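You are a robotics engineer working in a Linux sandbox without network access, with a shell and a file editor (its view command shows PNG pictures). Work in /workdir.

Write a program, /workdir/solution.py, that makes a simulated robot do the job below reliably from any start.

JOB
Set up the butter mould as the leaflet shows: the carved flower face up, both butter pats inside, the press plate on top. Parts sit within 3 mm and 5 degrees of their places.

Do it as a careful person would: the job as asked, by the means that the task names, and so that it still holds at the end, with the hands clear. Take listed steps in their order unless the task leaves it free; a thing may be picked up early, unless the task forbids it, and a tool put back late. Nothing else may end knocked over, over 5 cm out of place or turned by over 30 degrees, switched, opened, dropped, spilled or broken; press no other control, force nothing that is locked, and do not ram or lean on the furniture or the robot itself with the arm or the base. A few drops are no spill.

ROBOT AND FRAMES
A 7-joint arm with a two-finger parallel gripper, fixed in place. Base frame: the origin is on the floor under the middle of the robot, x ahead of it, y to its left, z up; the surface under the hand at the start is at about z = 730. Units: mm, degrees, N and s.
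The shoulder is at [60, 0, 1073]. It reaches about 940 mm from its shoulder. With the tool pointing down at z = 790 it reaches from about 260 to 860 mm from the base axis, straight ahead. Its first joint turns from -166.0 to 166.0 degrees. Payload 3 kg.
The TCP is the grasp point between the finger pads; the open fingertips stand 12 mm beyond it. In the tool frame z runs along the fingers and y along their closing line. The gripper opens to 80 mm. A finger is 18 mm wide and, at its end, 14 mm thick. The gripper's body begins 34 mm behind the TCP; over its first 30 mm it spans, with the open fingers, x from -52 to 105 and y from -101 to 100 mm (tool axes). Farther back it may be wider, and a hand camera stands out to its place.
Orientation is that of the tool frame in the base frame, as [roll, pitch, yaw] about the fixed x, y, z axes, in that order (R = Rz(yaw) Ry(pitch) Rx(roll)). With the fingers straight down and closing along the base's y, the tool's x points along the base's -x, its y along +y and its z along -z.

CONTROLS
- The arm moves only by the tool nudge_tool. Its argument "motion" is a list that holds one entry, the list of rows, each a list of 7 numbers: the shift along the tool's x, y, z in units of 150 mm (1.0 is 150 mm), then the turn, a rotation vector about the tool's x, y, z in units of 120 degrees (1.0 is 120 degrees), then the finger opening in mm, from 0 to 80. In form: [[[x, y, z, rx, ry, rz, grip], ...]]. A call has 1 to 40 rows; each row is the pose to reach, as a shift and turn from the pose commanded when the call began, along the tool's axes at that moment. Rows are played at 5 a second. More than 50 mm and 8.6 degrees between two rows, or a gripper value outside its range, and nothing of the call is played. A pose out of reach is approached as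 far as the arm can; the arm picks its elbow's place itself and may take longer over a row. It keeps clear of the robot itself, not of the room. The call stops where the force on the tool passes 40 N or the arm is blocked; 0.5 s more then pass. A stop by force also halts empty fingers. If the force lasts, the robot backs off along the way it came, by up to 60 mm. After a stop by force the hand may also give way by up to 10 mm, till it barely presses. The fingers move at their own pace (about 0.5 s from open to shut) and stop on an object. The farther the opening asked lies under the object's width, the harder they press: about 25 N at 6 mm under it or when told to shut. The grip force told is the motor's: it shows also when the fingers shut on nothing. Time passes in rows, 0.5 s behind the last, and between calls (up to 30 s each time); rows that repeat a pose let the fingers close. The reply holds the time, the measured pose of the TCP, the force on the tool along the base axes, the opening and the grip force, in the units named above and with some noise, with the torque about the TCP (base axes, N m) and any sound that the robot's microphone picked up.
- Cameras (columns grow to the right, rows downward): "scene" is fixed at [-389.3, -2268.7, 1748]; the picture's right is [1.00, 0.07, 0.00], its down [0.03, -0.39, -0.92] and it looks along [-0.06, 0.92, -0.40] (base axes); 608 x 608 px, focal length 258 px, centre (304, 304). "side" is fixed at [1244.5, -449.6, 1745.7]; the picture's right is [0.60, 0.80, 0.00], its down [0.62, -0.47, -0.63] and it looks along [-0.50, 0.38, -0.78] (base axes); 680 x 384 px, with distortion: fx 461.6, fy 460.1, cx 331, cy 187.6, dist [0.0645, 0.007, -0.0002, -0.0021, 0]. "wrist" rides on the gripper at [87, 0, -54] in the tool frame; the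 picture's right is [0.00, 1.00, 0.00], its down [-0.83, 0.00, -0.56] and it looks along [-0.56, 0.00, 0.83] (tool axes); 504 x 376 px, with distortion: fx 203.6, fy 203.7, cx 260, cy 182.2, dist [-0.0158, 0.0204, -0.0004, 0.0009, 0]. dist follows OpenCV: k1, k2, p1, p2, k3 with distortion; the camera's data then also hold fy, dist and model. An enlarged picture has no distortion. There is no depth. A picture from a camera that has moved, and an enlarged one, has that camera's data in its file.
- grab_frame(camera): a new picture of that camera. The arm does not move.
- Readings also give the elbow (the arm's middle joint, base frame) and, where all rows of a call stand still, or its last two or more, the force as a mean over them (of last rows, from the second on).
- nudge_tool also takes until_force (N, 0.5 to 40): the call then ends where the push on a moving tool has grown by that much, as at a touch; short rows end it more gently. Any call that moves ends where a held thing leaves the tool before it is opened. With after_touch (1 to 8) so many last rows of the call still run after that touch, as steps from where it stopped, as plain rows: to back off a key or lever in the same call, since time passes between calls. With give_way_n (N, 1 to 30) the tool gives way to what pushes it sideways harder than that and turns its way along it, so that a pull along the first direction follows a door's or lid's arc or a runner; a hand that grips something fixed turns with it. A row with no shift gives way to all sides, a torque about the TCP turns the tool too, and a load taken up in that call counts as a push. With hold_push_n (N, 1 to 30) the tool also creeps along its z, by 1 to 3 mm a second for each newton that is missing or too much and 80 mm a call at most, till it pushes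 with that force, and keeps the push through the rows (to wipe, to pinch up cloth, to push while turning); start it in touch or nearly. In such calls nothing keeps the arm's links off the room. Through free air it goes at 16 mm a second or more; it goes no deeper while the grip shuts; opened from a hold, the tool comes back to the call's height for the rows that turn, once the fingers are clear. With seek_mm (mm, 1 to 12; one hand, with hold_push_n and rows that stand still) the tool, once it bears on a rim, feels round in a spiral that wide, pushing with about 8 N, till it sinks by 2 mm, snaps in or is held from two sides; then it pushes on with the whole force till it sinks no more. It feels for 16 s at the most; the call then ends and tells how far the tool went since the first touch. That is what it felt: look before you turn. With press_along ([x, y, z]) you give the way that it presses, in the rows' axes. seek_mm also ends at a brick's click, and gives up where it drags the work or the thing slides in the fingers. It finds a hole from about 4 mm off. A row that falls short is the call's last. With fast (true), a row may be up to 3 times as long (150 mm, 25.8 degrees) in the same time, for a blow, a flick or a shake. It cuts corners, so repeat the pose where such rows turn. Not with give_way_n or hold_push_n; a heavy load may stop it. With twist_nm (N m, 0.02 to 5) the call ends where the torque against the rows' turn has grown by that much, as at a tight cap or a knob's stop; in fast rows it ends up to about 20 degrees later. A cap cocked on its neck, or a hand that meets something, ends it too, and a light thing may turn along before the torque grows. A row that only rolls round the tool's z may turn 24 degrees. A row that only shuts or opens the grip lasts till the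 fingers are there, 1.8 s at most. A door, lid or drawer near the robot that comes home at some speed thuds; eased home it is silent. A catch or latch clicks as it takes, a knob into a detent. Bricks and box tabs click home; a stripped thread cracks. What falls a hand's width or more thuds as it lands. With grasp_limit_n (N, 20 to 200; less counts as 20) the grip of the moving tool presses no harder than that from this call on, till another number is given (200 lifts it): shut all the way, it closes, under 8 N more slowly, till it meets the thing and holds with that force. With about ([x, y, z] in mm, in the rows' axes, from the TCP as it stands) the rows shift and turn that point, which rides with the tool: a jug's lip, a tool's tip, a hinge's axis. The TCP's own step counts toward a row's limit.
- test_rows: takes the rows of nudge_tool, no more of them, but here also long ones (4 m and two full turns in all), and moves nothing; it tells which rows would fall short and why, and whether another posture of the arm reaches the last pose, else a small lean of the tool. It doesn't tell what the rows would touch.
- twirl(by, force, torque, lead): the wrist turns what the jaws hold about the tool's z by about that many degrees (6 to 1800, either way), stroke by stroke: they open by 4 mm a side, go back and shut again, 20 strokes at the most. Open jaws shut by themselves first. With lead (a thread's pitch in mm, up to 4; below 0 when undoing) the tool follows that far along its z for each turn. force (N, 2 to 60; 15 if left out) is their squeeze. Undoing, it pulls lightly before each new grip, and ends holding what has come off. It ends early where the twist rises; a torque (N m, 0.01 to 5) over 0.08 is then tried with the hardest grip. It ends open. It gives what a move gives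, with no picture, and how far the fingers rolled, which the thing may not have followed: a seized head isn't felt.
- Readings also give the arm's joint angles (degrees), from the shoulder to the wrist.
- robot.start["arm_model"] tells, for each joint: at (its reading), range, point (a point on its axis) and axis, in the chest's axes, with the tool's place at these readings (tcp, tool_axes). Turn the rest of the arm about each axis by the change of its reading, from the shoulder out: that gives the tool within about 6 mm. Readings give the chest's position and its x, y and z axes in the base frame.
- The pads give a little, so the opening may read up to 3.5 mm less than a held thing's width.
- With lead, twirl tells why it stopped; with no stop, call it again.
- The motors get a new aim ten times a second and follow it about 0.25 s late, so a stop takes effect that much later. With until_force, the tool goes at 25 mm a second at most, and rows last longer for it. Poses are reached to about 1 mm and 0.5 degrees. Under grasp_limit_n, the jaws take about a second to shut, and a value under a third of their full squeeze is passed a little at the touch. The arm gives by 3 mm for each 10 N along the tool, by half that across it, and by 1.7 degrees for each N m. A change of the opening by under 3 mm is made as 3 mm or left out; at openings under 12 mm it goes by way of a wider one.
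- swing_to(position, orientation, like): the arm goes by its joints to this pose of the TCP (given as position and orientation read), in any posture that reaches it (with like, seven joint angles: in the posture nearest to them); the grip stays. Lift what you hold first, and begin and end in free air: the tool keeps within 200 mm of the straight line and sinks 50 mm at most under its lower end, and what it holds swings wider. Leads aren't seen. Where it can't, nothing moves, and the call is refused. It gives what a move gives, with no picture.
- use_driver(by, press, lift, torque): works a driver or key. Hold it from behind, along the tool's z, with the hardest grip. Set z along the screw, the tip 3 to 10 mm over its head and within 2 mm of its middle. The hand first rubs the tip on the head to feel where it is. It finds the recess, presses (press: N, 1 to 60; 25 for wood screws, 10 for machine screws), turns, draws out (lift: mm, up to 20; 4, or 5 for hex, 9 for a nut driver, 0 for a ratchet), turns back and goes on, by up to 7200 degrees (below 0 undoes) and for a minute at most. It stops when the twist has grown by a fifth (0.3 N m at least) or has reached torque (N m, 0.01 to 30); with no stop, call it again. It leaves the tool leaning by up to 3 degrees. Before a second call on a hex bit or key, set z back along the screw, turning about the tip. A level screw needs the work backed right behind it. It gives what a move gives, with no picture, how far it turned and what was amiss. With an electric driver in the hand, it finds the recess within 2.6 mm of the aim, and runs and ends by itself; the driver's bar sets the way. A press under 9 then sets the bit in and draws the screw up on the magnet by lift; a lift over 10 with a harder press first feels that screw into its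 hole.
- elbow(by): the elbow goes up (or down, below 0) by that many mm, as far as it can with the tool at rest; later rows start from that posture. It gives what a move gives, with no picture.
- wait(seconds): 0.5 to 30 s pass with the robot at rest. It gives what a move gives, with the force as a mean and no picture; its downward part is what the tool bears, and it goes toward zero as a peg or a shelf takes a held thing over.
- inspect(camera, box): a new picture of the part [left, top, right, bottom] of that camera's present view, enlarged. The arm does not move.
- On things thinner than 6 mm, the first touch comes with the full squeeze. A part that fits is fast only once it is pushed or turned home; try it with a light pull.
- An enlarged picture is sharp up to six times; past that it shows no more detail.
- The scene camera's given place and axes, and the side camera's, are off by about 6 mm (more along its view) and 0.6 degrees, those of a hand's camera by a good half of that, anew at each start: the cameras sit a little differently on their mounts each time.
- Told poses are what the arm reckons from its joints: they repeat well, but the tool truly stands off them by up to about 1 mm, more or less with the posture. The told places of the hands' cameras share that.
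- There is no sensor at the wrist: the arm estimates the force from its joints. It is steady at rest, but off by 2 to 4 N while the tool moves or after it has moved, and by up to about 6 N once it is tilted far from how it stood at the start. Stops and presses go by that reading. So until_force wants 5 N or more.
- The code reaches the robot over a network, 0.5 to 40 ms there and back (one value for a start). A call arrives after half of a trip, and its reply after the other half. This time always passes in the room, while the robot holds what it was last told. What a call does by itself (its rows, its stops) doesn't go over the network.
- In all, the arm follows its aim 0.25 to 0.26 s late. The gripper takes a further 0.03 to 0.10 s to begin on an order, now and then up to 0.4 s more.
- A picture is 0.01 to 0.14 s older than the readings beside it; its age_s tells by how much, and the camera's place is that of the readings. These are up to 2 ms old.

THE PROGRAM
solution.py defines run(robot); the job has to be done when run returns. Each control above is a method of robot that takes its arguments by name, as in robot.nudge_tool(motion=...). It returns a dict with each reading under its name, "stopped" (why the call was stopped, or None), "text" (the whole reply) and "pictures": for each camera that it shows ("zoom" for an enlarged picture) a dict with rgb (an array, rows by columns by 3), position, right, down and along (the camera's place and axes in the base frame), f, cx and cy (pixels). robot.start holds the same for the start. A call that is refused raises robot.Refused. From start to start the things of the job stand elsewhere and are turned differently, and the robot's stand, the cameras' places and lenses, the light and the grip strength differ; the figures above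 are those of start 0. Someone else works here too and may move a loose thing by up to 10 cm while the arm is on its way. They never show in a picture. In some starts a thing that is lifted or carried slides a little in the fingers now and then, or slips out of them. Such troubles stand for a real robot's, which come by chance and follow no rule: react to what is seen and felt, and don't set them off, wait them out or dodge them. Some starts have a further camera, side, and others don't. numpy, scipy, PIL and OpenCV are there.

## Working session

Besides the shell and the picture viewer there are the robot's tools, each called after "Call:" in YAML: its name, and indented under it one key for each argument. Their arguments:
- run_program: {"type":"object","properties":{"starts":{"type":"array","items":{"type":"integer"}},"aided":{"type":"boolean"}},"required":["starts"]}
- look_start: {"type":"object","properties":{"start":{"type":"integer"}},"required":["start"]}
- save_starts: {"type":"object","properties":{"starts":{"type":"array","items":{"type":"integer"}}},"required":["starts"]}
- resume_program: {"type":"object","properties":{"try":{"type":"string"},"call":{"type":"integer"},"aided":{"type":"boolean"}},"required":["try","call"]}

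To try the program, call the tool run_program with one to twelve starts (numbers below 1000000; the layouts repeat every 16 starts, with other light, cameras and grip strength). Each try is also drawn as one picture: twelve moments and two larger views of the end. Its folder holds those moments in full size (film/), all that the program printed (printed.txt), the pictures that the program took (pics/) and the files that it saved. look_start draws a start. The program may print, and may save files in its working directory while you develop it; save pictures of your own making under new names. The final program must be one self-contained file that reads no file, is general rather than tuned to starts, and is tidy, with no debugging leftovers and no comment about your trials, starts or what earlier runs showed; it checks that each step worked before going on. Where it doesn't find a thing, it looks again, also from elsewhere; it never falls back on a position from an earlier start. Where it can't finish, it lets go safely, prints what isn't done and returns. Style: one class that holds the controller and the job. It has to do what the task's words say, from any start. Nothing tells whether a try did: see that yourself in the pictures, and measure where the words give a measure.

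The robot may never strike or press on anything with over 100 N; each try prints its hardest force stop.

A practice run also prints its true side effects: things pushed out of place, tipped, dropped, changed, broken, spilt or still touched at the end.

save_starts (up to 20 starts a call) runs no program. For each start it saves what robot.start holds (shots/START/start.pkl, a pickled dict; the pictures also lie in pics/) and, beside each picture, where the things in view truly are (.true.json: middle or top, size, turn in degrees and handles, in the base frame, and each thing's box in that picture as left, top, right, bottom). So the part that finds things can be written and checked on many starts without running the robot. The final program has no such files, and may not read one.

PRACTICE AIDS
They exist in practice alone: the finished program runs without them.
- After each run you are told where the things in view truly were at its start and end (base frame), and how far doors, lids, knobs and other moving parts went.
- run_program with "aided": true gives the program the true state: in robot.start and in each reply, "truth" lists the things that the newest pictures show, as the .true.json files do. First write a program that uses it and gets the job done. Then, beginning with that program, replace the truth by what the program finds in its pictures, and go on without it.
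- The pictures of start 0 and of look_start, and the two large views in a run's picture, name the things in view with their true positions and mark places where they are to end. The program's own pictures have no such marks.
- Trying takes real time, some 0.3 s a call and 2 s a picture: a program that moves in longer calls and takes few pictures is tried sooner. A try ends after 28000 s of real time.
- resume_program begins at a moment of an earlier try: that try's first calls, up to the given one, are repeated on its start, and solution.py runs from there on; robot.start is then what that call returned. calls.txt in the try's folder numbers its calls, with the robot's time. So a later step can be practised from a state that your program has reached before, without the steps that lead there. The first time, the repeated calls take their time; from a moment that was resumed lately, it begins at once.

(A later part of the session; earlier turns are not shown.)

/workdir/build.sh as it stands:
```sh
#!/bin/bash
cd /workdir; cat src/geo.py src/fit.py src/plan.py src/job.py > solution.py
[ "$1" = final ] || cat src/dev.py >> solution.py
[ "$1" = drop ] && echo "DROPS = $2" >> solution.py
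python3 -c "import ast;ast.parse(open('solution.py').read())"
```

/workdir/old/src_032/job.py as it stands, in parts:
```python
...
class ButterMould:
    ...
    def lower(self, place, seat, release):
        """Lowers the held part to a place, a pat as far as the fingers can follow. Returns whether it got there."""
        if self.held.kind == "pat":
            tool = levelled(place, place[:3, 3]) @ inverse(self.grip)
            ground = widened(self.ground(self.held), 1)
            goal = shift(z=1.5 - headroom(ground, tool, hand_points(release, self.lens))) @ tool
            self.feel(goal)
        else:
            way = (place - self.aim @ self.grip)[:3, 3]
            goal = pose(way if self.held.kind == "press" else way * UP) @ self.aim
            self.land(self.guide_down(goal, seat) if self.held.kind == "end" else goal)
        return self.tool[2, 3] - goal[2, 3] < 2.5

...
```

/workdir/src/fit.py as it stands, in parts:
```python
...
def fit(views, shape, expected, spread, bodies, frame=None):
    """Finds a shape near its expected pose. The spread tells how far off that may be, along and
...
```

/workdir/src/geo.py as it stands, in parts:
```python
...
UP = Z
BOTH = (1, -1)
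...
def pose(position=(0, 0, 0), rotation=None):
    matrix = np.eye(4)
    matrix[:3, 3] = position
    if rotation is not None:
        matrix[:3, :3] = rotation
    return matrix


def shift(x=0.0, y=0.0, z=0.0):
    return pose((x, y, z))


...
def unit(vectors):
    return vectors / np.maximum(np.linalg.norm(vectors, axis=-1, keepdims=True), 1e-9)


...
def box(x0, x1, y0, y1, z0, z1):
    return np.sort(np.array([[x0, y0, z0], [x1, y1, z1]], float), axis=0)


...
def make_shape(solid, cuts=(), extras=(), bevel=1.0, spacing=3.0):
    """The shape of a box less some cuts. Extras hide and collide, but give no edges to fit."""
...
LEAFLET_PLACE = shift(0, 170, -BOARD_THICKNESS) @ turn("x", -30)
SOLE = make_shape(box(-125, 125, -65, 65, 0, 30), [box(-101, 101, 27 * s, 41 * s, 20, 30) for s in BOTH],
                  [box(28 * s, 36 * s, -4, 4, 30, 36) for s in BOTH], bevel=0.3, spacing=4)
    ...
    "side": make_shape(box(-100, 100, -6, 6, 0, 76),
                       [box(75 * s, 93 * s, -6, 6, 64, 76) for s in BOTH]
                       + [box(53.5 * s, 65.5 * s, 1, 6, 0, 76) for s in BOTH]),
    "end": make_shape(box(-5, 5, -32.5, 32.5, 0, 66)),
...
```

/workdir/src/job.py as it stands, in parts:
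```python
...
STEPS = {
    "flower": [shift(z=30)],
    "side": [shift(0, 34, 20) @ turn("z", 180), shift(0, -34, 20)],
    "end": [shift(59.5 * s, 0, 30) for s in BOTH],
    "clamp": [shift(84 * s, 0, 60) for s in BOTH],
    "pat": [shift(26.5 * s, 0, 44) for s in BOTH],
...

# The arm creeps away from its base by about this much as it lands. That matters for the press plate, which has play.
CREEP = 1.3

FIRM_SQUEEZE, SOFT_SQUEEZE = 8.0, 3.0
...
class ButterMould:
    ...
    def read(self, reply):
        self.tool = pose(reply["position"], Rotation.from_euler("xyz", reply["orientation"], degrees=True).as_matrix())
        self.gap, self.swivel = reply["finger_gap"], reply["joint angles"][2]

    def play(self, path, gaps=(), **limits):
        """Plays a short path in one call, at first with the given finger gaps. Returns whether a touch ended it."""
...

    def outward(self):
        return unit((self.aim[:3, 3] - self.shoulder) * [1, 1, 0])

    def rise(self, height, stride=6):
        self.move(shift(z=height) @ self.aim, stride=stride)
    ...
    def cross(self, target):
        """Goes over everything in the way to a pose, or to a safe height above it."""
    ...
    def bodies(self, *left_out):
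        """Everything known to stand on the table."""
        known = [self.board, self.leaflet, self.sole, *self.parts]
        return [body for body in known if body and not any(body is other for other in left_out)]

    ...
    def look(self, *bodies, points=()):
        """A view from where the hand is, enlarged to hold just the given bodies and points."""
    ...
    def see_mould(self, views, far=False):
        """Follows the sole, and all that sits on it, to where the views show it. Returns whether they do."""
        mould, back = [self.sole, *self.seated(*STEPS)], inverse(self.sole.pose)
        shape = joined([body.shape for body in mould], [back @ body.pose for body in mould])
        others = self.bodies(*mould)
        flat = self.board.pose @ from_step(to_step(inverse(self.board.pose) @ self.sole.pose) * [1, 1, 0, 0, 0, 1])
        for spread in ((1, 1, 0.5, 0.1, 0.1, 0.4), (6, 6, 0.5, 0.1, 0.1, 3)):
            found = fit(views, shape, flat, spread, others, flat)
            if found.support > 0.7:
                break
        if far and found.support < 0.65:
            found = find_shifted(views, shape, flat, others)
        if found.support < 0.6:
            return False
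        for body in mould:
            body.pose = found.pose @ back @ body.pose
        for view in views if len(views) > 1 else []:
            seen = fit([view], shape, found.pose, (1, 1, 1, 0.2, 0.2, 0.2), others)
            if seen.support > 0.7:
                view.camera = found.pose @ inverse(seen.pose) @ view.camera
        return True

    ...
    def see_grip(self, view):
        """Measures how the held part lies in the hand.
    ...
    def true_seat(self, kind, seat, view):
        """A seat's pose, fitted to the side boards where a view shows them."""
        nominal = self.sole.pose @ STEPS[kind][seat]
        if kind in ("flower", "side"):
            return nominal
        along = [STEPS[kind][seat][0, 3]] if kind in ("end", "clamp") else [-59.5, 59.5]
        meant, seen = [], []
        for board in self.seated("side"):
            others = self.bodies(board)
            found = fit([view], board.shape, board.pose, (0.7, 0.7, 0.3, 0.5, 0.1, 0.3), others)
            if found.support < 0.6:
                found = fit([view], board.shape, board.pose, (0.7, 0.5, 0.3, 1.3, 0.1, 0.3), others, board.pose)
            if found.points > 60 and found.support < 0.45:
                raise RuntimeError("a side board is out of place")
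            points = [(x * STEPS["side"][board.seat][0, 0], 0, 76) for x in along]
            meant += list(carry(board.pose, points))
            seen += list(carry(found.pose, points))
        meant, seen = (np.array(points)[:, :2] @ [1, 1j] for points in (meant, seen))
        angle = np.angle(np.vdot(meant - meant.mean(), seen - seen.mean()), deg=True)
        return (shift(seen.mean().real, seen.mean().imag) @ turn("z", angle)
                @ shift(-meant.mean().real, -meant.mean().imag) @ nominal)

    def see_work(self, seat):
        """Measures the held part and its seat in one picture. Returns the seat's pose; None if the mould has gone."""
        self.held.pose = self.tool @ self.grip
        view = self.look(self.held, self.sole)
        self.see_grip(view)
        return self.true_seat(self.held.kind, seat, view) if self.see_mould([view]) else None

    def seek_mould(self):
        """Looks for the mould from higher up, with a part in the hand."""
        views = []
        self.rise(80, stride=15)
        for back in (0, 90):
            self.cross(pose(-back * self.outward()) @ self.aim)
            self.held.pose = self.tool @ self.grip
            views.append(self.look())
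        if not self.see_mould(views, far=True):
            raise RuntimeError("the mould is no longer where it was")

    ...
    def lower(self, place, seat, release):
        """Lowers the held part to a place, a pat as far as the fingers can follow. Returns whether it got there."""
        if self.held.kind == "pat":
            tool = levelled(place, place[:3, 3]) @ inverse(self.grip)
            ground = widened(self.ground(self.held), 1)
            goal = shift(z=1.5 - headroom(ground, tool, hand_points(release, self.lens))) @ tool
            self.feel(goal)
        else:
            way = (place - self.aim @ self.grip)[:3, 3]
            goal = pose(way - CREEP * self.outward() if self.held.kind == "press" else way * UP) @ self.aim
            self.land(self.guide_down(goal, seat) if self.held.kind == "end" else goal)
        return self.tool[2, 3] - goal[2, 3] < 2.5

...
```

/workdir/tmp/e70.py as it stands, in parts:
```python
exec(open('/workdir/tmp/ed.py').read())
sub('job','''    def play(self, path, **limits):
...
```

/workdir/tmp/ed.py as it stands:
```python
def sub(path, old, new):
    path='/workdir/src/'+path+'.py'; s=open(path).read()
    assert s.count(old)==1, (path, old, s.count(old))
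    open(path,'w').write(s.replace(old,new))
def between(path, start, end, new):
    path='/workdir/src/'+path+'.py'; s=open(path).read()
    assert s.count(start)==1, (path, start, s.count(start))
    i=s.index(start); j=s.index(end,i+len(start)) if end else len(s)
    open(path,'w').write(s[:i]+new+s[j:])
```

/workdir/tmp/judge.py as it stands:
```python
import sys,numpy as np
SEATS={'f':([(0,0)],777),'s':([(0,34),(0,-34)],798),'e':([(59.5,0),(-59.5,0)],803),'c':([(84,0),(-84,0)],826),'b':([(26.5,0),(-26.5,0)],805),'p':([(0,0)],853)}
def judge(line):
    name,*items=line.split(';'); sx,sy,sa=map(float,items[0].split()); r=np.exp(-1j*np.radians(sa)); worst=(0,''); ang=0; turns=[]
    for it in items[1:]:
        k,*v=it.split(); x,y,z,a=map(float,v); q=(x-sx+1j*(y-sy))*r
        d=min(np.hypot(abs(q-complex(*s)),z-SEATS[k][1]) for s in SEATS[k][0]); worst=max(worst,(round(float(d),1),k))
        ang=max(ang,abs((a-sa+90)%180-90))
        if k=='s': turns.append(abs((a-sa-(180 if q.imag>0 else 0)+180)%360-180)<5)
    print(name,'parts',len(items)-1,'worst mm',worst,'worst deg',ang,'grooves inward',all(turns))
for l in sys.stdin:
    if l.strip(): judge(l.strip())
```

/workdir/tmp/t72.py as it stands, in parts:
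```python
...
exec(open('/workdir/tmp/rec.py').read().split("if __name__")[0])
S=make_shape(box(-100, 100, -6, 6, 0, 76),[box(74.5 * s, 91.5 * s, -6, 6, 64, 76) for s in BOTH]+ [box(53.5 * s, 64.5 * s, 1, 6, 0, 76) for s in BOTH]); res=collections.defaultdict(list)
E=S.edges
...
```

```bash
cd /workdir && python3 - <<'EOF'
exec(open('/workdir/tmp/ed.py').read())
sub('geo', '''SOLE = make_shape(box(-125, 125, -65, 65, 0, 30), [box(-101, 101, 27 * s, 41 * s, 20, 30) for s in BOTH],''',
           '''SOLE = make_shape(box(-125, 125, -65, 65, 0, 30), [box(-100.5, 100.5, 27.5 * s, 40.5 * s, 20, 30) for s in BOTH],''')
sub('geo', 'box(75 * s, 93 * s, -6, 6, 64, 76)', 'box(74.5 * s, 91.5 * s, -6, 6, 64, 76)')
sub('geo', 'box(53.5 * s, 65.5 * s, 1, 6, 0, 76)', 'box(53.5 * s, 64.5 * s, 1, 6, 0, 76)')
sub('job', 'shift(59.5 * s, 0, 30)', 'shift(59 * s, 0, 30)')
sub('job', 'shift(84 * s, 0, 60)', 'shift(83 * s, 0, 60)')
sub('job', '''else [-59.5, 59.5]''', '''else [end[0, 3] for end in STEPS["end"]]''')
sub('job', '''# The arm creeps away from its base by about this much as it lands. That matters for the press plate, which has play.
CREEP = 1.3
''', '''# Pale edges spread in a picture, so a held part seems nearer to the camera than it is. Those with play are aimed off.
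AIM_OFF = {"pat": 0.6, "press": 1.7}
''')
sub('job', '''        """Measures the held part and its seat in one picture. Returns the seat's pose; None if the mould has gone."""
        self.held.pose = self.tool @ self.grip
        view = self.look(self.held, self.sole)
        self.see_grip(view)
        return self.true_seat(self.held.kind, seat, view) if self.see_mould([view]) else None
''', '''        """Measures the held part and its seat in one picture. Returns where to aim; None if the mould has gone."""
        self.held.pose = self.tool @ self.grip
        view = self.look(self.held, self.sole)
        self.see_grip(view)
        aside = pose(AIM_OFF.get(self.held.kind, 0) * self.tool[:3, 0] * (1, 1, 0))
        return aside @ self.true_seat(self.held.kind, seat, view) if self.see_mould([view]) else None
''')
sub('job', '''            goal = pose(way - CREEP * self.outward() if self.held.kind == "press" else way * UP) @ self.aim''',
           '''            goal = pose(way if self.held.kind == "press" else way * UP) @ self.aim''')
sub('job', '''        """Follows the sole, and all that sits on it, to where the views show it. Returns whether they do."""''',
           '''        """Follows the sole, and all that sits on it, to where the views show it. Returns whether they do.

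        Several views are each brought in line with the sole itself, from which the parts' places are measured.
        """''')
sub('job', '''            seen = fit([view], shape, found.pose, (1, 1, 1, 0.2, 0.2, 0.2), others)
            if seen.support > 0.7:''', '''            seen = fit([view], SOLE, found.pose, (1, 1, 1, 0.2, 0.2, 0.2), self.bodies(self.sole))
            if seen.support > 0.65:''')
sub('job', '''    def outward(self):
        return unit((self.aim[:3, 3] - self.shoulder) * [1, 1, 0])

''', '')
sub('job', '''            self.cross(pose(-back * self.outward()) @ self.aim)''', '''            self.cross(pose(back * unit((self.shoulder - self.aim[:3, 3]) * [1, 1, 0])) @ self.aim)''')
EOF
grep -n "outward()" src/*.py; ./build.sh; awk 'length>120{print FILENAME": "FNR}' src/geo.py src/fit.py src/plan.py src/job.py; diff old/src_042/job.py src/job.py | head -80
```

```text
9,10c9,10
<     "end": [shift(59.5 * s, 0, 30) for s in BOTH],
<     "clamp": [shift(84 * s, 0, 60) for s in BOTH],
---
>     "end": [shift(59 * s, 0, 30) for s in BOTH],
>     "clamp": [shift(83 * s, 0, 60) for s in BOTH],
49,50c49,50
< # The arm creeps away from its base by about this much as it lands. That matters for the press plate, which has play.
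< CREEP = 1.3
---
> # Pale edges spread in a picture, so a held part seems nearer to the camera than it is. Those with play are aimed off.
> AIM_OFF = {"pat": 0.6, "press": 1.7}
139,141d138
<     def outward(self):
<         return unit((self.aim[:3, 3] - self.shoulder) * [1, 1, 0])
< 
319c316,319
<         """Follows the sole, and all that sits on it, to where the views show it. Returns whether they do."""
---
>         """Follows the sole, and all that sits on it, to where the views show it. Returns whether they do.
> 
>         Several views are each brought in line with the sole itself, from which the parts' places are measured.
>         """
335,336c335,336
<             seen = fit([view], shape, found.pose, (1, 1, 1, 0.2, 0.2, 0.2), others)
<             if seen.support > 0.7:
---
>             seen = fit([view], SOLE, found.pose, (1, 1, 1, 0.2, 0.2, 0.2), self.bodies(self.sole))
>             if seen.support > 0.65:
547c547
<         along = [STEPS[kind][seat][0, 3]] if kind in ("end", "clamp") else [-59.5, 59.5]
---
>         along = [STEPS[kind][seat][0, 3]] if kind in ("end", "clamp") else [end[0, 3] for end in STEPS["end"]]
565c565
<         """Measures the held part and its seat in one picture. Returns the seat's pose; None if the mould has gone."""
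---
>         """Measures the held part and its seat in one picture. Returns where to aim; None if the mould has gone."""
569c569,570
<         return self.true_seat(self.held.kind, seat, view) if self.see_mould([view]) else None
---
>         aside = pose(AIM_OFF.get(self.held.kind, 0) * self.tool[:3, 0] * (1, 1, 0))
>         return aside @ self.true_seat(self.held.kind, seat, view) if self.see_mould([view]) else None
576c577
<             self.cross(pose(-back * self.outward()) @ self.aim)
---
>             self.cross(pose(back * unit((self.shoulder - self.aim[:3, 3]) * [1, 1, 0])) @ self.aim)
674a676,677
>         if part.kind != "pat":
>             self.move(shift(z=-2) @ plan.way[0], stride=1, until_force=SOFT_PUSH)
793c796
<             goal = pose(way - CREEP * self.outward() if self.held.kind == "press" else way * UP) @ self.aim
---
>             goal = pose(way if self.held.kind == "press" else way * UP) @ self.aim
```

Call:
run_program:
  starts: [4016,4029,4021,4024,4030,4019,4017,4026]

```text
start 4016: the program ran to its end; ended at 784 s after 443 calls; force stops 0; side effects: none; picture: runs/045_start4016/film.png
truly, at the start (base frame, mm): carved flower plate middle [855.0, -140.0, 747.0], turned 170.0 degrees; grooved side board middle [787.0, 295.0, 780.0], turned -90.0 degrees; dark end board middle [685.0, 358.0, 775.0], turned -90.0 degrees; red clamp middle [591.0, -194.0, 756.0], turned 22.0 degrees; butter pat middle [663.0, -246.0, 761.0], turned -107.0 degrees; grooved side board middle [843.0, 295.0, 780.0], turned -90.0 degrees; dark end board middle [685.0, 302.0, 775.0], turned -90.0 degrees; red clamp middle [669.0, -343.0, 761.0], turned -132.0 degrees; butter pat middle [750.0, -144.0, 761.0], turned -141.0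 degrees; knobbed press plate middle [824.0, -301.0, 767.0], turned -14.0 degrees
truly, at the end (base frame, mm): carved flower plate middle [750.0, 41.0, 777.0], turned -90.0 degrees; grooved side board middle [716.0, 41.0, 798.0], turned -90.0 degrees; dark end board middle [749.0, 101.0, 803.0], turned -90.0 degrees; red clamp middle [750.0, 125.0, 826.0], turned 90.0 degrees; butter pat middle [750.0, 15.0, 805.0], turned -90.0 degrees; grooved side board middle [784.0, 41.0, 798.0], turned 90.0 degrees; dark end board middle [749.0, -17.0, 803.0], turned -90.0 degrees; red clamp middle [750.0, -42.0, 826.0], turned -90.0 degrees; butter pat middle [750.0, 69.0, 805.0], turned -90.0 degrees; knobbed press plate middle [749.0, 41.0, 853.0], turned 90.0 degrees; butter mould sole middle [750.0, 41.0, 758.0], turned -90.0 degrees; blue work board middle [760.0, 40.0, 743.0], turned -90.0 degrees; butter mould leaflet middle [1034.0, 20.0, 863.0], turned -90.0 degrees
The butter mould is set up.
views 136 cpu 139

start 4029: the program ran to its end; ended at 818 s after 464 calls; force stops 0; side effects: none; picture: runs/045_start4029/film.png
truly, at the start (base frame, mm): carved flower plate middle [667.0, -92.0, 747.0], turned 160.0 degrees; grooved side board middle [687.0, 345.0, 780.0], turned -90.0 degrees; dark end board middle [585.0, 408.0, 775.0], turned -90.0 degrees; red clamp middle [508.0, -104.0, 756.0], turned 178.0 degrees; butter pat middle [570.0, -130.0, 761.0], turned -90.0 degrees; grooved side board middle [743.0, 345.0, 780.0], turned -90.0 degrees; dark end board middle [585.0, 352.0, 775.0], turned -90.0 degrees; red clamp middle [609.0, -284.0, 761.0], turned -113.0 degrees; butter pat middle [665.0, -206.0, 761.0], turned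 -167.0 degrees; knobbed press plate middle [813.0, -289.0, 765.0], turned 167.0 degrees
truly, at the end (base frame, mm): carved flower plate middle [650.0, 90.0, 777.0], turned -90.0 degrees; grooved side board middle [684.0, 90.0, 798.0], turned 90.0 degrees; dark end board middle [649.0, 150.0, 803.0], turned -90.0 degrees; red clamp middle [650.0, 8.0, 826.0], turned -90.0 degrees; butter pat middle [649.0, 65.0, 805.0], turned -89.0 degrees; grooved side board middle [616.0, 90.0, 798.0], turned -90.0 degrees; dark end board middle [650.0, 30.0, 803.0], turned -90.0 degrees; red clamp middle [650.0, 174.0, 826.0], turned -90.0 degrees; butter pat middle [649.0, 117.0, 805.0], turned -90.0 degrees; knobbed press plate middle [649.0, 88.0, 853.0], turned -90.0 degrees; butter mould sole middle [650.0, 90.0, 758.0], turned -90.0 degrees; blue work board middle [660.0, 90.0, 743.0], turned -90.0 degrees; butter mould leaflet middle [936.0, 76.0, 863.0], turned -90.0 degrees
The butter mould is set up.
views 145 cpu 157

start 4021: the program ran to its end; ended at 1048 s after 612 calls; force stops 0; side effects: none; picture: runs/045_start4021/film.png
truly, at the start (base frame, mm): carved flower plate middle [768.0, -222.0, 747.0], turned 93.0 degrees; grooved side board middle [687.0, 245.0, 780.0], turned -90.0 degrees; dark end board middle [585.0, 308.0, 775.0], turned -90.0 degrees; red clamp middle [567.0, -263.0, 766.0], turned -150.0 degrees; butter pat middle [470.0, -206.0, 751.0], turned -161.0 degrees; grooved side board middle [743.0, 245.0, 780.0], turned -90.0 degrees; dark end board middle [585.0, 252.0, 775.0], turned -90.0 degrees; red clamp middle [648.0, -298.0, 766.0], turned -32.0 degrees; butter pat middle [646.0, -188.0, 761.0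], turned -4.0 degrees; knobbed press plate middle [787.0, -364.0, 767.0], turned 15.0 degrees; butter mould sole middle [650.0, -10.0, 758.0], turned -90.0 degrees
truly, at the end (base frame, mm): carved flower plate middle [650.0, -9.0, 777.0], turned -90.0 degrees; grooved side board middle [684.0, -9.0, 798.0], turned 90.0 degrees; dark end board middle [649.0, -69.0, 803.0], turned -90.0 degrees; red clamp middle [649.0, -92.0, 826.0], turned -90.0 degrees; butter pat middle [649.0, -36.0, 805.0], turned -90.0 degrees; grooved side board middle [616.0, -9.0, 798.0], turned -90.0 degrees; dark end board middle [649.0, 50.0, 803.0], turned -90.0 degrees; red clamp middle [650.0, 74.0, 826.0], turned -90.0 degrees; butter pat middle [650.0, 17.0, 805.0], turned 91.0 degrees; knobbed press plate middle [649.0, -11.0, 853.0], turned 90.0 degrees; butter mould sole middle [650.0, -10.0, 758.0], turned -90.0 degrees; blue work board middle [660.0, -10.0, 743.0], turned -90.0 degrees; butter mould leaflet middle [930.0, -43.0, 863.0], turned -92.0 degrees
Setback: the end board slipped out of the fingers.
Setback: the end board slipped out of the fingers.
Setback: the butter pat does not sit in its place.
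Setback: the butter pat is no longer where it was.
The butter mould is set up.
views 187 cpu 173

start 4024: the program ran to its end; ended at 770 s after 437 calls; force stops 0; side effects: none; picture: runs/045_start4024/film.png
truly, at the start (base frame, mm): carved flower plate middle [647.0, 470.0, 747.0], turned -45.0 degrees; grooved side board middle [277.0, 765.0, 780.0], turned -45.0 degrees; dark end board middle [161.0, 738.0, 775.0], turned -45.0 degrees; red clamp middle [608.0, 311.0, 766.0], turned -45.0 degrees; butter pat middle [443.0, 311.0, 751.0], turned 175.0 degrees; grooved side board middle [317.0, 805.0, 780.0], turned -45.0 degrees; dark end board middle [200.0, 698.0, 775.0], turned -45.0 degrees; red clamp middle [662.0, 249.0, 761.0], turned 96.0 degrees; butter pat middle [590.0, 407.0, 761.0], turned -45.0 degrees; knobbed press plate middle [780.0, 407.0, 767.0], turned -74.0 degrees; butter mould sole middle [431.0, 559.0, 758.0], turned -45.0 degrees; blue work board middle [438.0, 566.0, 743.0], turned -45.0 degrees
truly, at the end (base frame, mm): carved flower plate middle [431.0, 559.0, 777.0], turned -45.0 degrees; grooved side board middle [406.0, 535.0, 798.0], turned -45.0 degrees; dark end board middle [388.0, 601.0, 803.0], turned -45.0 degrees; red clamp middle [488.0, 501.0, 826.0], turned -45.0 degrees; butter pat middle [448.0, 541.0, 805.0], turned 135.0 degrees; grooved side board middle [454.0, 583.0, 798.0], turned 135.0 degrees; dark end board middle [472.0, 518.0, 803.0], turned -45.0 degrees; red clamp middle [372.0, 619.0, 826.0], turned 135.0 degrees; butter pat middle [412.0, 579.0, 805.0], turned -45.0 degrees; knobbed press plate middle [430.0, 560.0, 853.0], turned -45.0 degrees; butter mould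 sole middle [431.0, 559.0, 758.0], turned -45.0 degrees; blue work board middle [438.0, 566.0, 743.0], turned -45.0 degrees; butter mould leaflet middle [645.0, 734.0, 863.0], turned -43.0 degrees
The butter mould is set up.
views 136 cpu 134

start 4030: the program ran to its end; ended at 849 s after 471 calls; force stops 0; side effects: none; picture: runs/045_start4030/film.png
truly, at the start (base frame, mm): carved flower plate middle [511.0, 657.0, 747.0], turned 138.0 degrees; grooved side board middle [242.0, 800.0, 780.0], turned -45.0 degrees; dark end board middle [125.0, 773.0, 775.0], turned -45.0 degrees; red clamp middle [573.0, 346.0, 766.0], turned -45.0 degrees; butter pat middle [466.0, 351.0, 761.0], turned 144.0 degrees; grooved side board middle [281.0, 840.0, 780.0], turned -45.0 degrees; dark end board middle [165.0, 733.0, 775.0], turned -45.0 degrees; red clamp middle [608.0, 311.0, 766.0], turned -45.0 degrees; butter pat middle [535.0, 465.0, 761.0], turned -70.0 degrees; knobbed press plate middle [764.0, 431.0, 767.0], turned -159.0 degrees
truly, at the end (base frame, mm): carved flower plate middle [396.0, 595.0, 777.0], turned 135.0 degrees; grooved side board middle [420.0, 618.0, 798.0], turned 135.0 degrees; dark end board middle [438.0, 552.0, 803.0], turned -44.0 degrees; red clamp middle [337.0, 653.0, 826.0], turned -45.0 degrees; butter pat middle [414.0, 577.0, 805.0], turned 136.0 degrees; grooved side board middle [372.0, 570.0, 798.0], turned -45.0 degrees; dark end board middle [353.0, 636.0, 803.0], turned -44.0 degrees; red clamp middle [455.0, 537.0, 826.0], turned -44.0 degrees; butter pat middle [376.0, 613.0, 805.0], turned -45.0 degrees; knobbed press plate middle [397.0, 593.0, 853.0], turned -44.0 degrees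; butter mould sole middle [396.0, 594.0, 758.0], turned -45.0 degrees; blue work board middle [403.0, 601.0, 743.0], turned -45.0 degrees; butter mould leaflet middle [604.0, 771.0, 863.0], turned -45.0 degrees
Setback: the flower plate was not seen after sliding it.
The butter mould is set up.
views 147 cpu 162

start 4019: the program ran to its end; ended at 846 s after 485 calls; force stops 0; side effects: none; picture: runs/045_start4019/film.png
truly, at the start (base frame, mm): carved flower plate middle [682.0, 435.0, 747.0], turned -45.0 degrees; grooved side board middle [313.0, 730.0, 780.0], turned -45.0 degrees; dark end board middle [196.0, 702.0, 775.0], turned -45.0 degrees; red clamp middle [588.0, 320.0, 766.0], turned 40.0 degrees; butter pat middle [498.0, 266.0, 751.0], turned -145.0 degrees; grooved side board middle [352.0, 769.0, 780.0], turned -45.0 degrees; dark end board middle [235.0, 663.0, 775.0], turned -45.0 degrees; red clamp middle [679.0, 240.0, 766.0], turned -45.0 degrees; butter pat middle [626.0, 371.0, 761.0], turned -45.0 degrees; knobbed press plate middle [817.0, 378.0, 767.0], turned -49.0 degrees
truly, at the end (base frame, mm): carved flower plate middle [467.0, 524.0, 777.0], turned 135.0 degrees; grooved side board middle [442.0, 499.0, 798.0], turned -45.0 degrees; dark end board middle [424.0, 565.0, 803.0], turned -45.0 degrees; red clamp middle [407.0, 582.0, 826.0], turned 135.0 degrees; butter pat middle [447.0, 542.0, 805.0], turned -45.0 degrees; grooved side board middle [491.0, 548.0, 798.0], turned 135.0 degrees; dark end board middle [507.0, 481.0, 803.0], turned -45.0 degrees; red clamp middle [524.0, 465.0, 826.0], turned -45.0 degrees; butter pat middle [484.0, 506.0, 805.0], turned -45.0 degrees;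 knobbed press plate middle [466.0, 524.0, 853.0], turned -45.0 degrees; butter mould sole middle [467.0, 523.0, 758.0], turned -45.0 degrees; blue work board middle [474.0, 530.0, 743.0], turned -45.0 degrees; butter mould leaflet middle [651.0, 713.0, 863.0], turned -44.0 degrees
Setback: the butter pat does not sit in its place.
The butter mould is set up.
views 150 cpu 140

start 4017: the program ran to its end; ended at 768 s after 439 calls; force stops 0; side effects: none; picture: runs/045_start4017/film.png
truly, at the start (base frame, mm): carved flower plate middle [647.0, 470.0, 747.0], turned -45.0 degrees; grooved side board middle [277.0, 765.0, 780.0], turned -45.0 degrees; dark end board middle [160.0, 738.0, 775.0], turned -45.0 degrees; red clamp middle [527.0, 257.0, 761.0], turned -111.0 degrees; butter pat middle [513.0, 377.0, 761.0], turned 130.0 degrees; grooved side board middle [316.0, 805.0, 780.0], turned -45.0 degrees; dark end board middle [200.0, 698.0, 775.0], turned -45.0 degrees; red clamp middle [717.0, 297.0, 761.0], turned 119.0 degrees; butter pat middle [558.0, 441.0, 761.0], turned -109.0 degrees; knobbed press plate middle [783.0, 399.0, 767.0], turned 167.0 degrees
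truly, at the end (base frame, mm): carved flower plate middle [430.0, 559.0, 777.0], turned 135.0 degrees; grooved side board middle [406.0, 535.0, 798.0], turned -45.0 degrees; dark end board middle [472.0, 517.0, 803.0], turned -45.0 degrees; red clamp middle [372.0, 618.0, 826.0], turned -45.0 degrees; grooved side board middle [455.0, 583.0, 798.0], turned 135.0 degrees; dark end board middle [389.0, 600.0, 803.0], turned -45.0 degrees; red clamp middle [489.0, 501.0, 826.0], turned 135.0 degrees; butter pat middle [448.0, 539.0, 805.0], turned 135.0 degrees; knobbed press plate middle [431.0, 560.0, 853.0], turned 134.0 degrees; butter mould sole middle [431.0, 559.0, 758.0], turned -45.0 degrees; blue work board middle [438.0, 566.0, 743.0], turned -45.0 degrees; butter mould leaflet middle [655.0, 735.0, 863.0], turned -46.0 degrees
truly, parts that move: pink tartlet box lid turns from 90 (shut) to 0 (open) degrees: 0 at the start, 0 to 0 on the way, 0 at the end
The butter mould is set up.
views 136 cpu 139

start 4026: the program ran to its end; ended at 1092 s after 605 calls; force stops 0; side effects: none; picture: runs/045_start4026/film.png
truly, at the start (base frame, mm): carved flower plate middle [787.0, -18.0, 747.0], turned 88.0 degrees; grooved side board middle [687.0, 345.0, 780.0], turned -90.0 degrees; dark end board middle [585.0, 408.0, 775.0], turned -90.0 degrees; red clamp middle [597.0, -184.0, 766.0], turned 94.0 degrees; butter pat middle [524.0, -58.0, 761.0], turned 82.0 degrees; grooved side board middle [743.0, 345.0, 780.0], turned -90.0 degrees; dark end board middle [585.0, 352.0, 775.0], turned -90.0 degrees; red clamp middle [613.0, -300.0, 761.0], turned -171.0 degrees; butter pat middle [722.0, -161.0, 761.0], turned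 -1.0 degrees; knobbed press plate middle [732.0, -282.0, 767.0], turned 169.0 degrees; butter mould sole middle [650.0, 90.0, 758.0], turned -90.0 degrees; blue work board middle [660.0, 90.0, 743.0], turned -90.0 degrees
truly, at the end (base frame, mm): carved flower plate middle [650.0, 91.0, 777.0], turned 90.0 degrees; grooved side board middle [616.0, 91.0, 798.0], turned -90.0 degrees; dark end board middle [649.0, 150.0, 803.0], turned 90.0 degrees; red clamp middle [650.0, 174.0, 826.0], turned 90.0 degrees; butter pat middle [652.0, 117.0, 805.0], turned 90.0 degrees; grooved side board middle [684.0, 91.0, 798.0], turned 90.0 degrees; dark end board middle [649.0, 32.0, 803.0], turned -90.0 degrees; red clamp middle [650.0, 8.0, 826.0], turned -90.0 degrees; butter pat middle [650.0, 65.0, 805.0], turned 90.0 degrees; knobbed press plate middle [650.0, 90.0, 853.0], turned -90.0 degrees; butter mould sole middle [650.0, 90.0, 758.0], turned -90.0 degrees; blue work board middle [660.0, 90.0, 743.0], turned -90.0 degrees; butter mould leaflet middle [933.0, 91.0, 863.0], turned -90.0 degrees
Setback: the end board slipped out of the fingers.
Setback: the clamp slipped out of the fingers.
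Setback: the butter pat slipped out of the fingers.
Setback: the press plate slipped out of the fingers.
The butter mould is set up.
views 180 cpu 215
```

```bash
cd /workdir && sed -i 's/(59.5,0),(-59.5,0)/(59,0),(-59,0)/; s/(84,0),(-84,0)/(83,0),(-83,0)/' tmp/judge.py && python3 tmp/judge.py <<'EOF'
4016;750 41 -90;f 750 41 777 -90;s 716 41 798 -90;e 749 101 803 -90;c 750 125 826 90;b 750 15 805 -90;s 784 41 798 90;e 749 -17 803 -90;c 750 -42 826 -90;b 750 69 805 -90;p 749 41 853 90
4029;650 90 -90;f 650 90 777 -90;s 684 90 798 90;e 649 150 803 -90;c 650 8 826 -90;b 649 65 805 -89;s 616 90 798 -90;e 650 30 803 -90;c 650 174 826 -90;b 649 117 805 -90;p 649 88 853 -90
4021;650 -10 -90;f 650 -9 777 -90;s 684 -9 798 90;e 649 -69 803 -90;c 649 -92 826 -90;b 649 -36 805 -90;s 616 -9 798 -90;e 649 50 803 -90;c 650 74 826 -90;b 650 17 805 91;p 649 -11 853 90
4024;431 559 -45;f 431 559 777 -45;s 406 535 798 -45;e 388 601 803 -45;c 488 501 826 -45;b 448 541 805 135;s 454 583 798 135;e 472 518 803 -45;c 372 619 826 135;b 412 579 805 -45;p 430 560 853 -45
4030;396 594 -45;f 396 595 777 135;s 420 618 798 135;e 438 552 803 -44;c 337 653 826 -45;b 414 577 805 136;s 372 570 798 -45;e 353 636 803 -44;c 455 537 826 -44;b 376 613 805 -45;p 397 593 853 -44
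4019;467 523 -45;f 467 524 777 135;s 442 499 798 -45;e 424 565 803 -45;c 407 582 826 135;b 447 542 805 -45;s 491 548 798 135;e 507 481 803 -45;c 524 465 826 -45;b 484 506 805 -45;p 466 524 853 -45
4017;431 559 -45;f 430 559 777 135;s 406 535 798 -45;e 472 517 803 -45;c 372 618 826 -45;s 455 583 798 135;e 389 600 803 -45;c 489 501 826 135;b 448 539 805 135;p 431 560 853 134
4026;650 90 -90;f 650 91 777 90;s 616 91 798 -90;e 649 150 803 90;c 650 174 826 90;b 652 117 805 90;s 684 91 798 90;e 649 32 803 -90;c 650 8 826 -90;b 650 65 805 90;p 650 90 853 -90
EOF
for d in runs/045*; do echo $d $(grep "fit#.* press v \[[0-9]*, [0-9]*, [0-9]*\]" $d/log.txt | tail -1 | cut -c35-85) '|' $(grep "misfit pat" $d/log.txt | cut -c14-19 | tr -d '[' | tr '\n' ' '); done; grep -B22 -A3 "^! slide" runs/045_start4030/log.txt | cut -c1-170 | sed 's/str=.*//'
```

```text
4016 parts 10 worst mm (1.5, 'b') worst deg 0 grooves inward True
4029 parts 10 worst mm (2.2, 'p') worst deg 1.0 grooves inward True
4021 parts 10 worst mm (1.4, 'p') worst deg 1.0 grooves inward True
4024 parts 10 worst mm (1.9, 'b') worst deg 0 grooves inward True
4030 parts 10 worst mm (1.9, 'b') worst deg 1.0 grooves inward True
4019 parts 10 worst mm (2.5, 'b') worst deg 0 grooves inward True
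4017 parts 9 worst mm (2.1, 'b') worst deg 1.0 grooves inward True
4026 parts 10 worst mm (2.1, 'b') worst deg 0 grooves inward True
runs/045_start4016 35] [ 0.41 -0.96 85.52 0.28 0.15 -0.24] d [-0.1 | 0.72 0.86 1.52
runs/045_start4017 35] [-0.4 1.59 85.37 0.67 0.36 -0.91] d [-0.49 | 1.84 0.26 1.82
runs/045_start4019 49] [ -0.35 0.51 85.41 -0.82 1.27 -179.9 | 3.04 3.07 3.07 1.94 0.74 1.8
runs/045_start4021 86] [ 1.39 -0.84 85.91 0.13 -0.62 179.95] d [ | 2.57 2.5 2.5 0.42 0.35 0.53 1.01
runs/045_start4024 35] [ -1.1 -0.18 85.62 0.44 -0.01 179.67] d [ | 0.82 1.64 0.81
runs/045_start4026 79] [ 0.43 0.56 85.37 0.48 -0.87 179.89] d [ | 1.58 1.1 1.72 0.99 1.65
runs/045_start4029 44] [ 1.62 -0.64 85.8 0.16 -0.4 179.84] d [ | 1.35 1.37 0.54
runs/045_start4030 46] [ 1.75 0.18 85.52 -0.07 0.93 -179.8 | 1.54 0.42 1.52
> carry_aside flower  t=87 call=57 cpu=98
< plan none
< carry_aside False
> slide flower t=87 call=57 cpu=98
    play 16 [ 37.77 130.74 101.23] err [ 0.93 -0.89  0.85] gap=79.9 g=0.0 F=[0.5, -1.2, -0.4] 
    play 6 u [ 36.95 130.93  68.54] err [ 0.61 -0.19  0.33] gap=79.9 g=0.0 F=[0.8, -0.3, 0.5] 
      fit#66 flower v [20] [  37.9   125.99    0.64   -0.34    0.51 -177.23] d [-1.13  0.01  0.66 -0.22 -0.01  0.04] s=0.99 e=0.10 n=144
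      fit#67 flower v [20] [  37.96  126.51   -0.02   -0.3     0.15 -177.27] d [-0.08 -0.54  0.01 -0.01  0.   -0.04] s=0.99 e=0.30 n=110
    play 4 [ 37.02 131.    68.54] err [ 0.36 -0.21  0.25] gap=50.0 g=0.0 F=[0.9, -0.2, 0.4] 
    play 7 u [ 37.1  132.26  30.04] err [-0.15  0.68  0.43] gap=50.0 g=0.1 F=[0.7, 0.9, -0.6] 
    play 5 u [ 37.31 131.77  28.34] err [-0.38  0.49 -2.4 ] gap=50.0 g=0.1 F=[1.5, 0.5, -0.5] 
    play 6 p h [ 37.31 132.2   28.14] err [-0.11  0.47  0.24] gap=50.0 g=0.0 F=[-0.9, -3.4, 7.6] 
    play 13 p h [132.47 126.55  27.9 ] err [-2.11 -0.88  0.61] gap=50.0 g=0.1 F=[2.1, 1.6, 6.5] 
    play 12 p h [220.2  118.46  27.49] err [0.45 4.52 0.01] gap=49.3 g=0.1 F=[-3.2, 5.7, 7.6] 
    play 4 [224.34 116.73  41.57] err [ 1.18 -4.43  5.79] gap=50.0 g=0.0 F=[1.0, -1.8, -1.5] 
    play 4 [224.58 116.44  90.97] err [ 0.31 -0.16  0.54] gap=79.9 g=0.1 F=[0.4, -1.6, -1.3] 
      fit#68 flower v [21] [216.93 111.32  -0.11   0.19  -0.61 155.93] d [-0.08 -0.17 -0.3  -0.04  0.05  0.17] s=0.99 e=0.09 n=144
      fit#69 flower v [21] [ 216.94  111.2    13.89  -37.51 -175.91   -0.69] d [-0.07  0.16  0.3  -0.04 -0.05 -0.17] s=0.99 e=0.09 n=144
      fit#70 flower v [21] [216.96 111.24  -0.08   0.59  -0.66 156.07] d [ 0.18 -0.45 -0.25 -0.26  0.98 -0.55] s=0.99 e=0.09 n=131
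      fit#71 flower v [21] [ 217.03  111.11   13.92  -37.22 -175.67   -0.75] d [ 0.42  0.39  0.26 -0.26 -0.98  0.55] s=0.99 e=0.09 n=131
      fit#72 flower v [21] [216.9  111.29  -0.1    0.01  -0.66 155.92] d [ 0.06 -0.09 -0.36  0.4  -0.5   0.08] s=0.99 e=0.08 n=128
      fit#73 flower v [21] [ 216.88  111.17   13.9   -37.54 -176.03   -0.75] d [-0.06  0.19  0.36  0.4   0.5  -0.08] s=0.99 e=0.08 n=128
! slide: RuntimeError('the flower plate was not seen after sliding it')
! make_way: RuntimeError('the flower plate was not seen after sliding it')
! advance: RuntimeError('the flower plate was not seen after sliding it')
! build: RuntimeError('the flower plate was not seen after sliding it')
```

```bash
cd /workdir && n=$(grep -n "butter pat does not sit" runs/045_start4021/log.txt | head -1 | cut -d: -f1); sed -n "$((n-40)),$((n+150))p" runs/045_start4021/log.txt | grep -v "fit#[0-9]* \(mould\|side\|sole\|clamp\|end\|press\) \|misfit \(clamp\|end\)\|  play .* 29[0-9]\.\|^   [a-z]* \[" | cut -c1-165 | sed 's/str=.*//'
```

```text
< see_work seat [-26.37  -0.55  44.     0.     0.     0.06] grip [  0.26  -0.89  43.07   0.    -0.   -90.09]
    play 3 u [-26.31   0.2  134.77] err [ 0.15 -0.32  0.3 ] gap=47.3 g=6.6 F=[0.0, -1.0, 0.8] 
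< see_work seat [-26.42  -0.41  44.     0.     0.     0.04] grip [  0.17  -1.11  42.88   0.    -0.   -90.15]
> lower  1  t=812 call=461 cpu=144
    play 5 u [-26.18   1.34 109.65] err [-0.63 -0.37 -0.17] gap=47.3 g=6.4 F=[0.5, -0.7, 0.3] 
< lower True [ -26.11    0.3    66.78   -0.21    0.15 -179.96]
< insert held at [ -26.11    0.3    66.78   -0.21    0.15 -179.96]
> let_go  t=814 call=462 cpu=144
    play 4 [-26.98   1.14 109.65] err [-0.24  0.54 -0.12] gap=61.5 g=0.0 F=[0.5, -0.4, 0.9] 
    play 4 [-26.67   1.34 128.65] err [-0.37  0.08  0.21] gap=61.5 g=0.0 F=[-0.3, -1.6, 0.7] 
    play 3 [-27.14   1.24 174.05] err [-0.16  0.56 -0.25] gap=79.9 g=0.1 F=[0.3, -0.7, 0.7] 
> check_placed pat 1 t=818 call=465 cpu=144
> check_mould t=818 call=465 cpu=144
      fit#351 pat v [136, 138, 140] [ -26.41    2.36   44.29   -0.33   -0.82 -179.46] d [-0.06 -2.66  0.6   0.32  0.08  0.53] s=0.96 e=0.15 n=82
< misfit pat [2.57 0.78]
! check_placed: RuntimeError('the butter pat does not sit in its place')
! advance: RuntimeError('the butter pat does not sit in its place')
! build: RuntimeError('the butter pat does not sit in its place')
> build  t=831 call=477 cpu=145
> survey  t=831 call=477 cpu=145
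    play 13 [ 30.71 -13.89 289.77] err [-0.16 -0.34  0.41] gap=79.9 g=0.1 F=[-1.1, -1.0, 2.3] 
    play 1 [ 30.71 -13.98 289.87] err [-0.19 -0.24  0.31] gap=79.9 g=0.0 F=[-1.1, -1.0, 2.4] 
      fit#360 pat v 141..146 [ 196.37 -180.11  -10.2    -0.82    0.07  -70.95] d [-0.18 -0.06  0.62 -0.28 -0.29  0.16] s=1.00 e=0.17 n=230
      fit#361 pat v 141..146 [ 196.8  -180.26  -10.84   -0.4     0.15  -70.67] d [ 0.38  0.25  0.    0.   -0.    0.28] s=1.00 e=0.21 n=230
      fit#362 pat v [142, 144, 146] [ -26.34    2.24   44.24   -0.12   -1.07 -179.38] d [-0.28  0.19 -0.04  0.14  0.13  0.08] s=0.96 e=0.15 n=88
< misfit pat [2.5  0.92]
< survey 
> advance pat t=848 call=490 cpu=147
< misfit pat [2.5  0.92]
> slide pat  t=848 call=490 cpu=147
    play 5 [-26.26   2.93 154.42] err [-0.47 -0.1  -0.1 ] gap=79.9 g=0.1 F=[0.8, -0.6, 0.6] 
    play 3 u [-26.64   2.98 141.52] err [-0.77 -0.2   0.02] gap=79.9 g=0.1 F=[-0.5, -0.4, 1.3] 
      fit#367 pat v [147] [ -25.93    2.56   44.44   -0.52   -0.33 -179.47] d [-0.41 -0.32  0.2  -0.47 -0.25 -0.08] s=1.00 e=0.02 n=44
      fit#368 pat v [147] [ -26.33    2.5    44.     -0.52   -0.35 -179.66] d [ 0.4   0.06  0.   -0.   -0.   -0.19] s=1.00 e=0.05 n=41
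    play 4 [-26.64   2.98 141.62] err [-0.54 -0.14 -0.09] gap=0.0 g=17.1 F=[-0.6, -0.2, 1.2] 
    play 8 u [-26.08   2.62 100.22] err [-0.07  0.1   0.28] gap=0.0 g=16.7 F=[0.3, -0.9, 1.6] 
    play 6 p h [-25.8    2.81  97.32] err [ 0.23 -0.1   3.09] gap=0.0 g=16.2 F=[-0.5, -1.5, 5.4] 
    play 2 p h [-26.49   0.61  97.43] err [-0.18 -0.48 -0.1 ] gap=0.0 g=16.5 F=[0.4, -1.4, 4.9] 
    play 4 [-26.19  -0.22 115.23] err [0.07 0.56 2.13] gap=0.0 g=16.5 F=[0.3, 0.8, 0.9] 
    play 4 [-26.3    0.08 164.84] err [-0.35  0.29  1.89] gap=79.9 g=0.1 F=[0.4, -1.7, 1.0] 
      fit#369 pat v [148] [ -26.26   -0.39   44.44    0.26    0.14 -179.59] d [-0.45  0.25  0.86  0.26 -0.13  0.61] s=1.00 e=0.05 n=72
      fit#370 pat v [148] [-25.26  -0.18  45.07   0.34  -0.08 -90.3 ] d [ 0.03  1.46  1.48 -0.03 -0.18 -0.1 ] s=0.96 e=0.26 n=72
      fit#371 pat v [148] [ -26.21   -0.66   44.59    0.06   -0.62 -179.41] d [-0.2  -0.3   0.32 -0.3  -0.16  0.05] s=1.00 e=0.04 n=72
      fit#372 pat v [148] [-24.98  -0.71  45.53  -0.27  -0.48 -89.28] d [-0.22  1.43  1.26 -0.06  0.22  0.18] s=0.99 e=0.26 n=72
      fit#373 pat v [148] [ -26.73   -0.56   44.     -0.52   -0.35 -179.44] d [ 0.38 -0.04  0.   -0.   -0.   -0.04] s=1.00 e=0.13 n=59
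< slide True [ -26.73   -0.56   44.     -0.52   -0.35 -179.44]
> check_placed pat 1 t=862 call=500 cpu=147
> check_mould t=862 call=500 cpu=147
    play 20 [-26.14 -30.78 278.36] err [-0.04 -0.57  0.37] gap=79.9 g=0.0 F=[0.4, -0.8, 3.1] 
    play 12 [  9.33 -53.13 289.84] err [-0.06  0.02  0.61] gap=79.9 g=0.1 F=[2.3, -0.5, 0.9] 
    play 1 [  9.23 -53.13 289.74] err [-0.08  0.11  0.71] gap=79.9 g=0.1 F=[2.3, -0.5, 0.9] 
      fit#378 pat v [150, 152, 154] [ -27.     -0.22   44.06   -0.55   -0.15 -179.64] d [ 0.6   0.23 -0.16  0.08 -0.38  0.36] s=0.94 e=0.19 n=123
< misfit pat [0.42 0.51]
> advance pat t=878 call=513 cpu=149
< plan cost=2.46 grip=[ 0.   0.  40.5  0.   0.  90. ] w=49 open=73.0 rel=61 target=[26.64  0.11 70.    0.   -0.    0.  ]
> pick pat   t=878 call=513 cpu=149
    play 20 [ 168.7  -150.33  177.75] err [-0.34  0.33  0.26] gap=79.9 g=0.0 F=[-0.4, -1.4, 1.0] 
    play 4 [ 197.87 -178.83  153.52] err [-0.33  0.68  0.81] gap=79.9 g=0.1 F=[-0.5, -0.8, 1.6] 
    play 12 u [ 197.71 -179.82   86.02] err [-0.29 -0.05  0.52] gap=79.9 g=0.1 F=[0.9, -1.3, 0.9] 
      fit#383 pat v [155] [ 196.36 -171.    -10.33   -0.67   -0.08  -75.54] d [-8.94  2.55  0.16 -0.11 -0.28 -4.87] s=0.44 e=0.42 n=72
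! pick: RuntimeError('the butter pat is no longer where it was')
! advance: RuntimeError('the butter pat is no longer where it was')
! build: RuntimeError('the butter pat is no longer where it was')
> free_hand t=890 call=518 cpu=150
    play 4 [ 197.61 -179.92   86.02] err [-0.07 -0.1   0.36] gap=79.9 g=0.0 F=[1.0, -1.4, 0.9] 
    play 8 [ 197.81 -179.6   160.02] err [ 0.14 -0.   -0.  ] gap=79.9 g=0.1 F=[-0.5, -1.2, 0.7] 
> build  t=894 call=520 cpu=150
> survey  t=894 call=520 cpu=150
    play 13 [ 31.2  -13.86 289.81] err [0.44 0.08 0.61] gap=79.9 g=0.3 F=[1.4, -1.1, 1.7] 
    play 1 [ 31.1  -13.86 289.91] err [0.35 0.05 0.51] gap=79.9 g=0.1 F=[1.4, -1.0, 1.8] 
    play 20 [185.82 -18.37 289.08] err [-0.17 -0.31 -0.04] gap=79.9 g=0.1 F=[0.0, -0.8, 0.5] 
    play 7 [241.72 -20.36 288.71] err [ 0.55 -0.45 -0.  ] gap=79.9 g=0.1 F=[0.3, -1.4, 1.0] 
    play 1 [241.72 -20.46 288.71] err [ 0.54 -0.55 -0.  ] gap=79.9 g=0.0 F=[0.1, -0.2, 2.4] 
    play 12 [265.94 -53.15 289.39] err [ 0.16  0.43 -0.7 ] gap=79.9 g=0.0 F=[1.1, -0.5, 1.4] 
    play 1 [265.84 -53.15 289.29] err [ 0.18  0.53 -0.6 ] gap=79.9 g=0.0 F=[1.0, -0.6, 1.3] 
    play 13 [302.82 -27.45 287.83] err [0.38 0.58 0.5 ] gap=79.9 g=0.1 F=[1.0, -0.6, 0.8] 
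    play 1 [302.62 -27.35 288.03] err [0.17 0.5  0.3 ] gap=79.9 g=0.0 F=[0.9, -0.6, 0.9] 
> find_loose pat  True t=925 call=543 cpu=151
      fit#390 pat v 156..164 [ 103.36 -197.01   -9.23   -0.74   -1.05  -68.3 ] d [ 0.3   0.03  0.4   0.77 -1.23  0.29] s=1.00 e=0.25 n=371
      fit#391 pat v 156..164 [ 103.86 -197.43   -9.28   -2.54   -1.29   21.98] d [ 0.34 -0.88  0.35 -2.73 -1.58  0.57] s=1.00 e=0.46 n=371
      fit#392 pat v 156..164 [ 103.92 -197.53   -9.28    2.02   -3.9  -157.99] d [ 0.02  0.1  -0.62  0.19  0.13  0.75] s=1.00 e=0.45 n=371
      fit#393 pat v 156..164 [ 103.4  -197.06   -9.22   -0.77   -1.2   -68.29] d [-0.53 -0.33 -0.53 -0.74  1.46  0.51] s=1.00 e=0.25 n=371
      fit#394 pat v 156..164 [ 103.94 -197.48   -9.26    2.02   -3.79 -157.93] d [-0.    0.26 -0.57  0.21  0.28 -0.51] s=1.00 e=0.46 n=371
      fit#395 pat v 156..164 [ 103.4  -197.06   -9.22   -0.77   -1.21  -68.27] d [-0.33 -0.34 -0.51 -0.57  1.37 -0.79] s=1.00 e=0.25 n=371
      fit#396 pat v 156..164 [ 103.06 -196.21   32.77  148.41 -100.7     1.43] d [-0.89  0.37  0.11  0.95  2.69  0.03] s=1.00 e=0.25 n=371
      fit#397 pat v 156..164 [ 102.61 -195.83   32.71  -34.06  175.46   -3.72] d [ 0.64  1.41  0.2   4.15 -1.72 -0.25] s=1.00 e=0.46 n=371
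      fit#398 pat v 156..164 [ 103.03 -196.15   32.76  148.33 -100.6     1.69] d [ 0.04  0.72 -0.67  1.09 -0.63 -0.09] s=1.00 e=0.25 n=371
      fit#399 pat v 156..164 [ 102.59 -195.75   32.68  -34.03  175.41   -4.09] d [ 0.98  0.5  -0.6   0.87 -1.88 -0.31] s=1.00 e=0.46 n=371
      fit#400 pat v 156..164 [ 103.02 -196.16   32.76  148.35 -100.67    1.69] d [ 0.03  0.16 -0.18 -0.25 -0.19 -1.57] s=1.00 e=0.25 n=371
      fit#401 pat v 156..164 [ 102.55 -195.74   32.73  -33.86  175.35   -4.06] d [ 0.45  0.54 -0.16  1.32 -0.61 -1.74] s=1.00 e=0.46 n=371
      fit#402 pat v 156..164 [27.58  2.23 57.28 -1.97 -1.14 -0.4 ] d [-0.93  1.14 -0.73  0.37  1.55  1.22] s=0.77 e=0.43 n=279
      fit#403 pat v 156..164 [27.1   3.98 56.49 -0.06 -0.01 90.27] d [ 2.91  1.49 -1.43  2.65 -2.31  1.86] s=0.77 e=0.41 n=298
      fit#404 pat v 156..164 [ 193.26 -175.65   -7.24    3.81    1.88  -62.36] d [-0.16  0.78  1.56  0.58 -1.97  0.9 ] s=0.35 e=0.76 n=389
      fit#405 pat v 156..164 [ 193.32 -174.21   -6.29    5.11   -1.25   26.22] d [ 1.51  1.5   2.37 -0.77 -0.87 -0.48] s=0.34 e=0.75 n=405
< find_loose pat [ 103.06 -196.21   32.77  148.41 -100.7     1.43] mid [ 453.61 -112.31  751.57] s=1.00 c=1.00 e=0.25 n=371
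      fit#406 pat v 156..164 [ 103.49 -197.01   31.74  148.36 -101.18   -0.28] d [ 0.52  0.04 -0.02  0.    0.    0.27] s=1.00 e=0.32 n=350
      fit#407 pat v [157, 159, 161] [ -26.93   -0.36   44.07   -0.63   -0.67 -179.46] d [ 0.43  0.36  0.07  0.43 -0.4   0.54] s=0.90 e=0.19 n=123
< misfit pat [0.35 0.79]
< survey 
```

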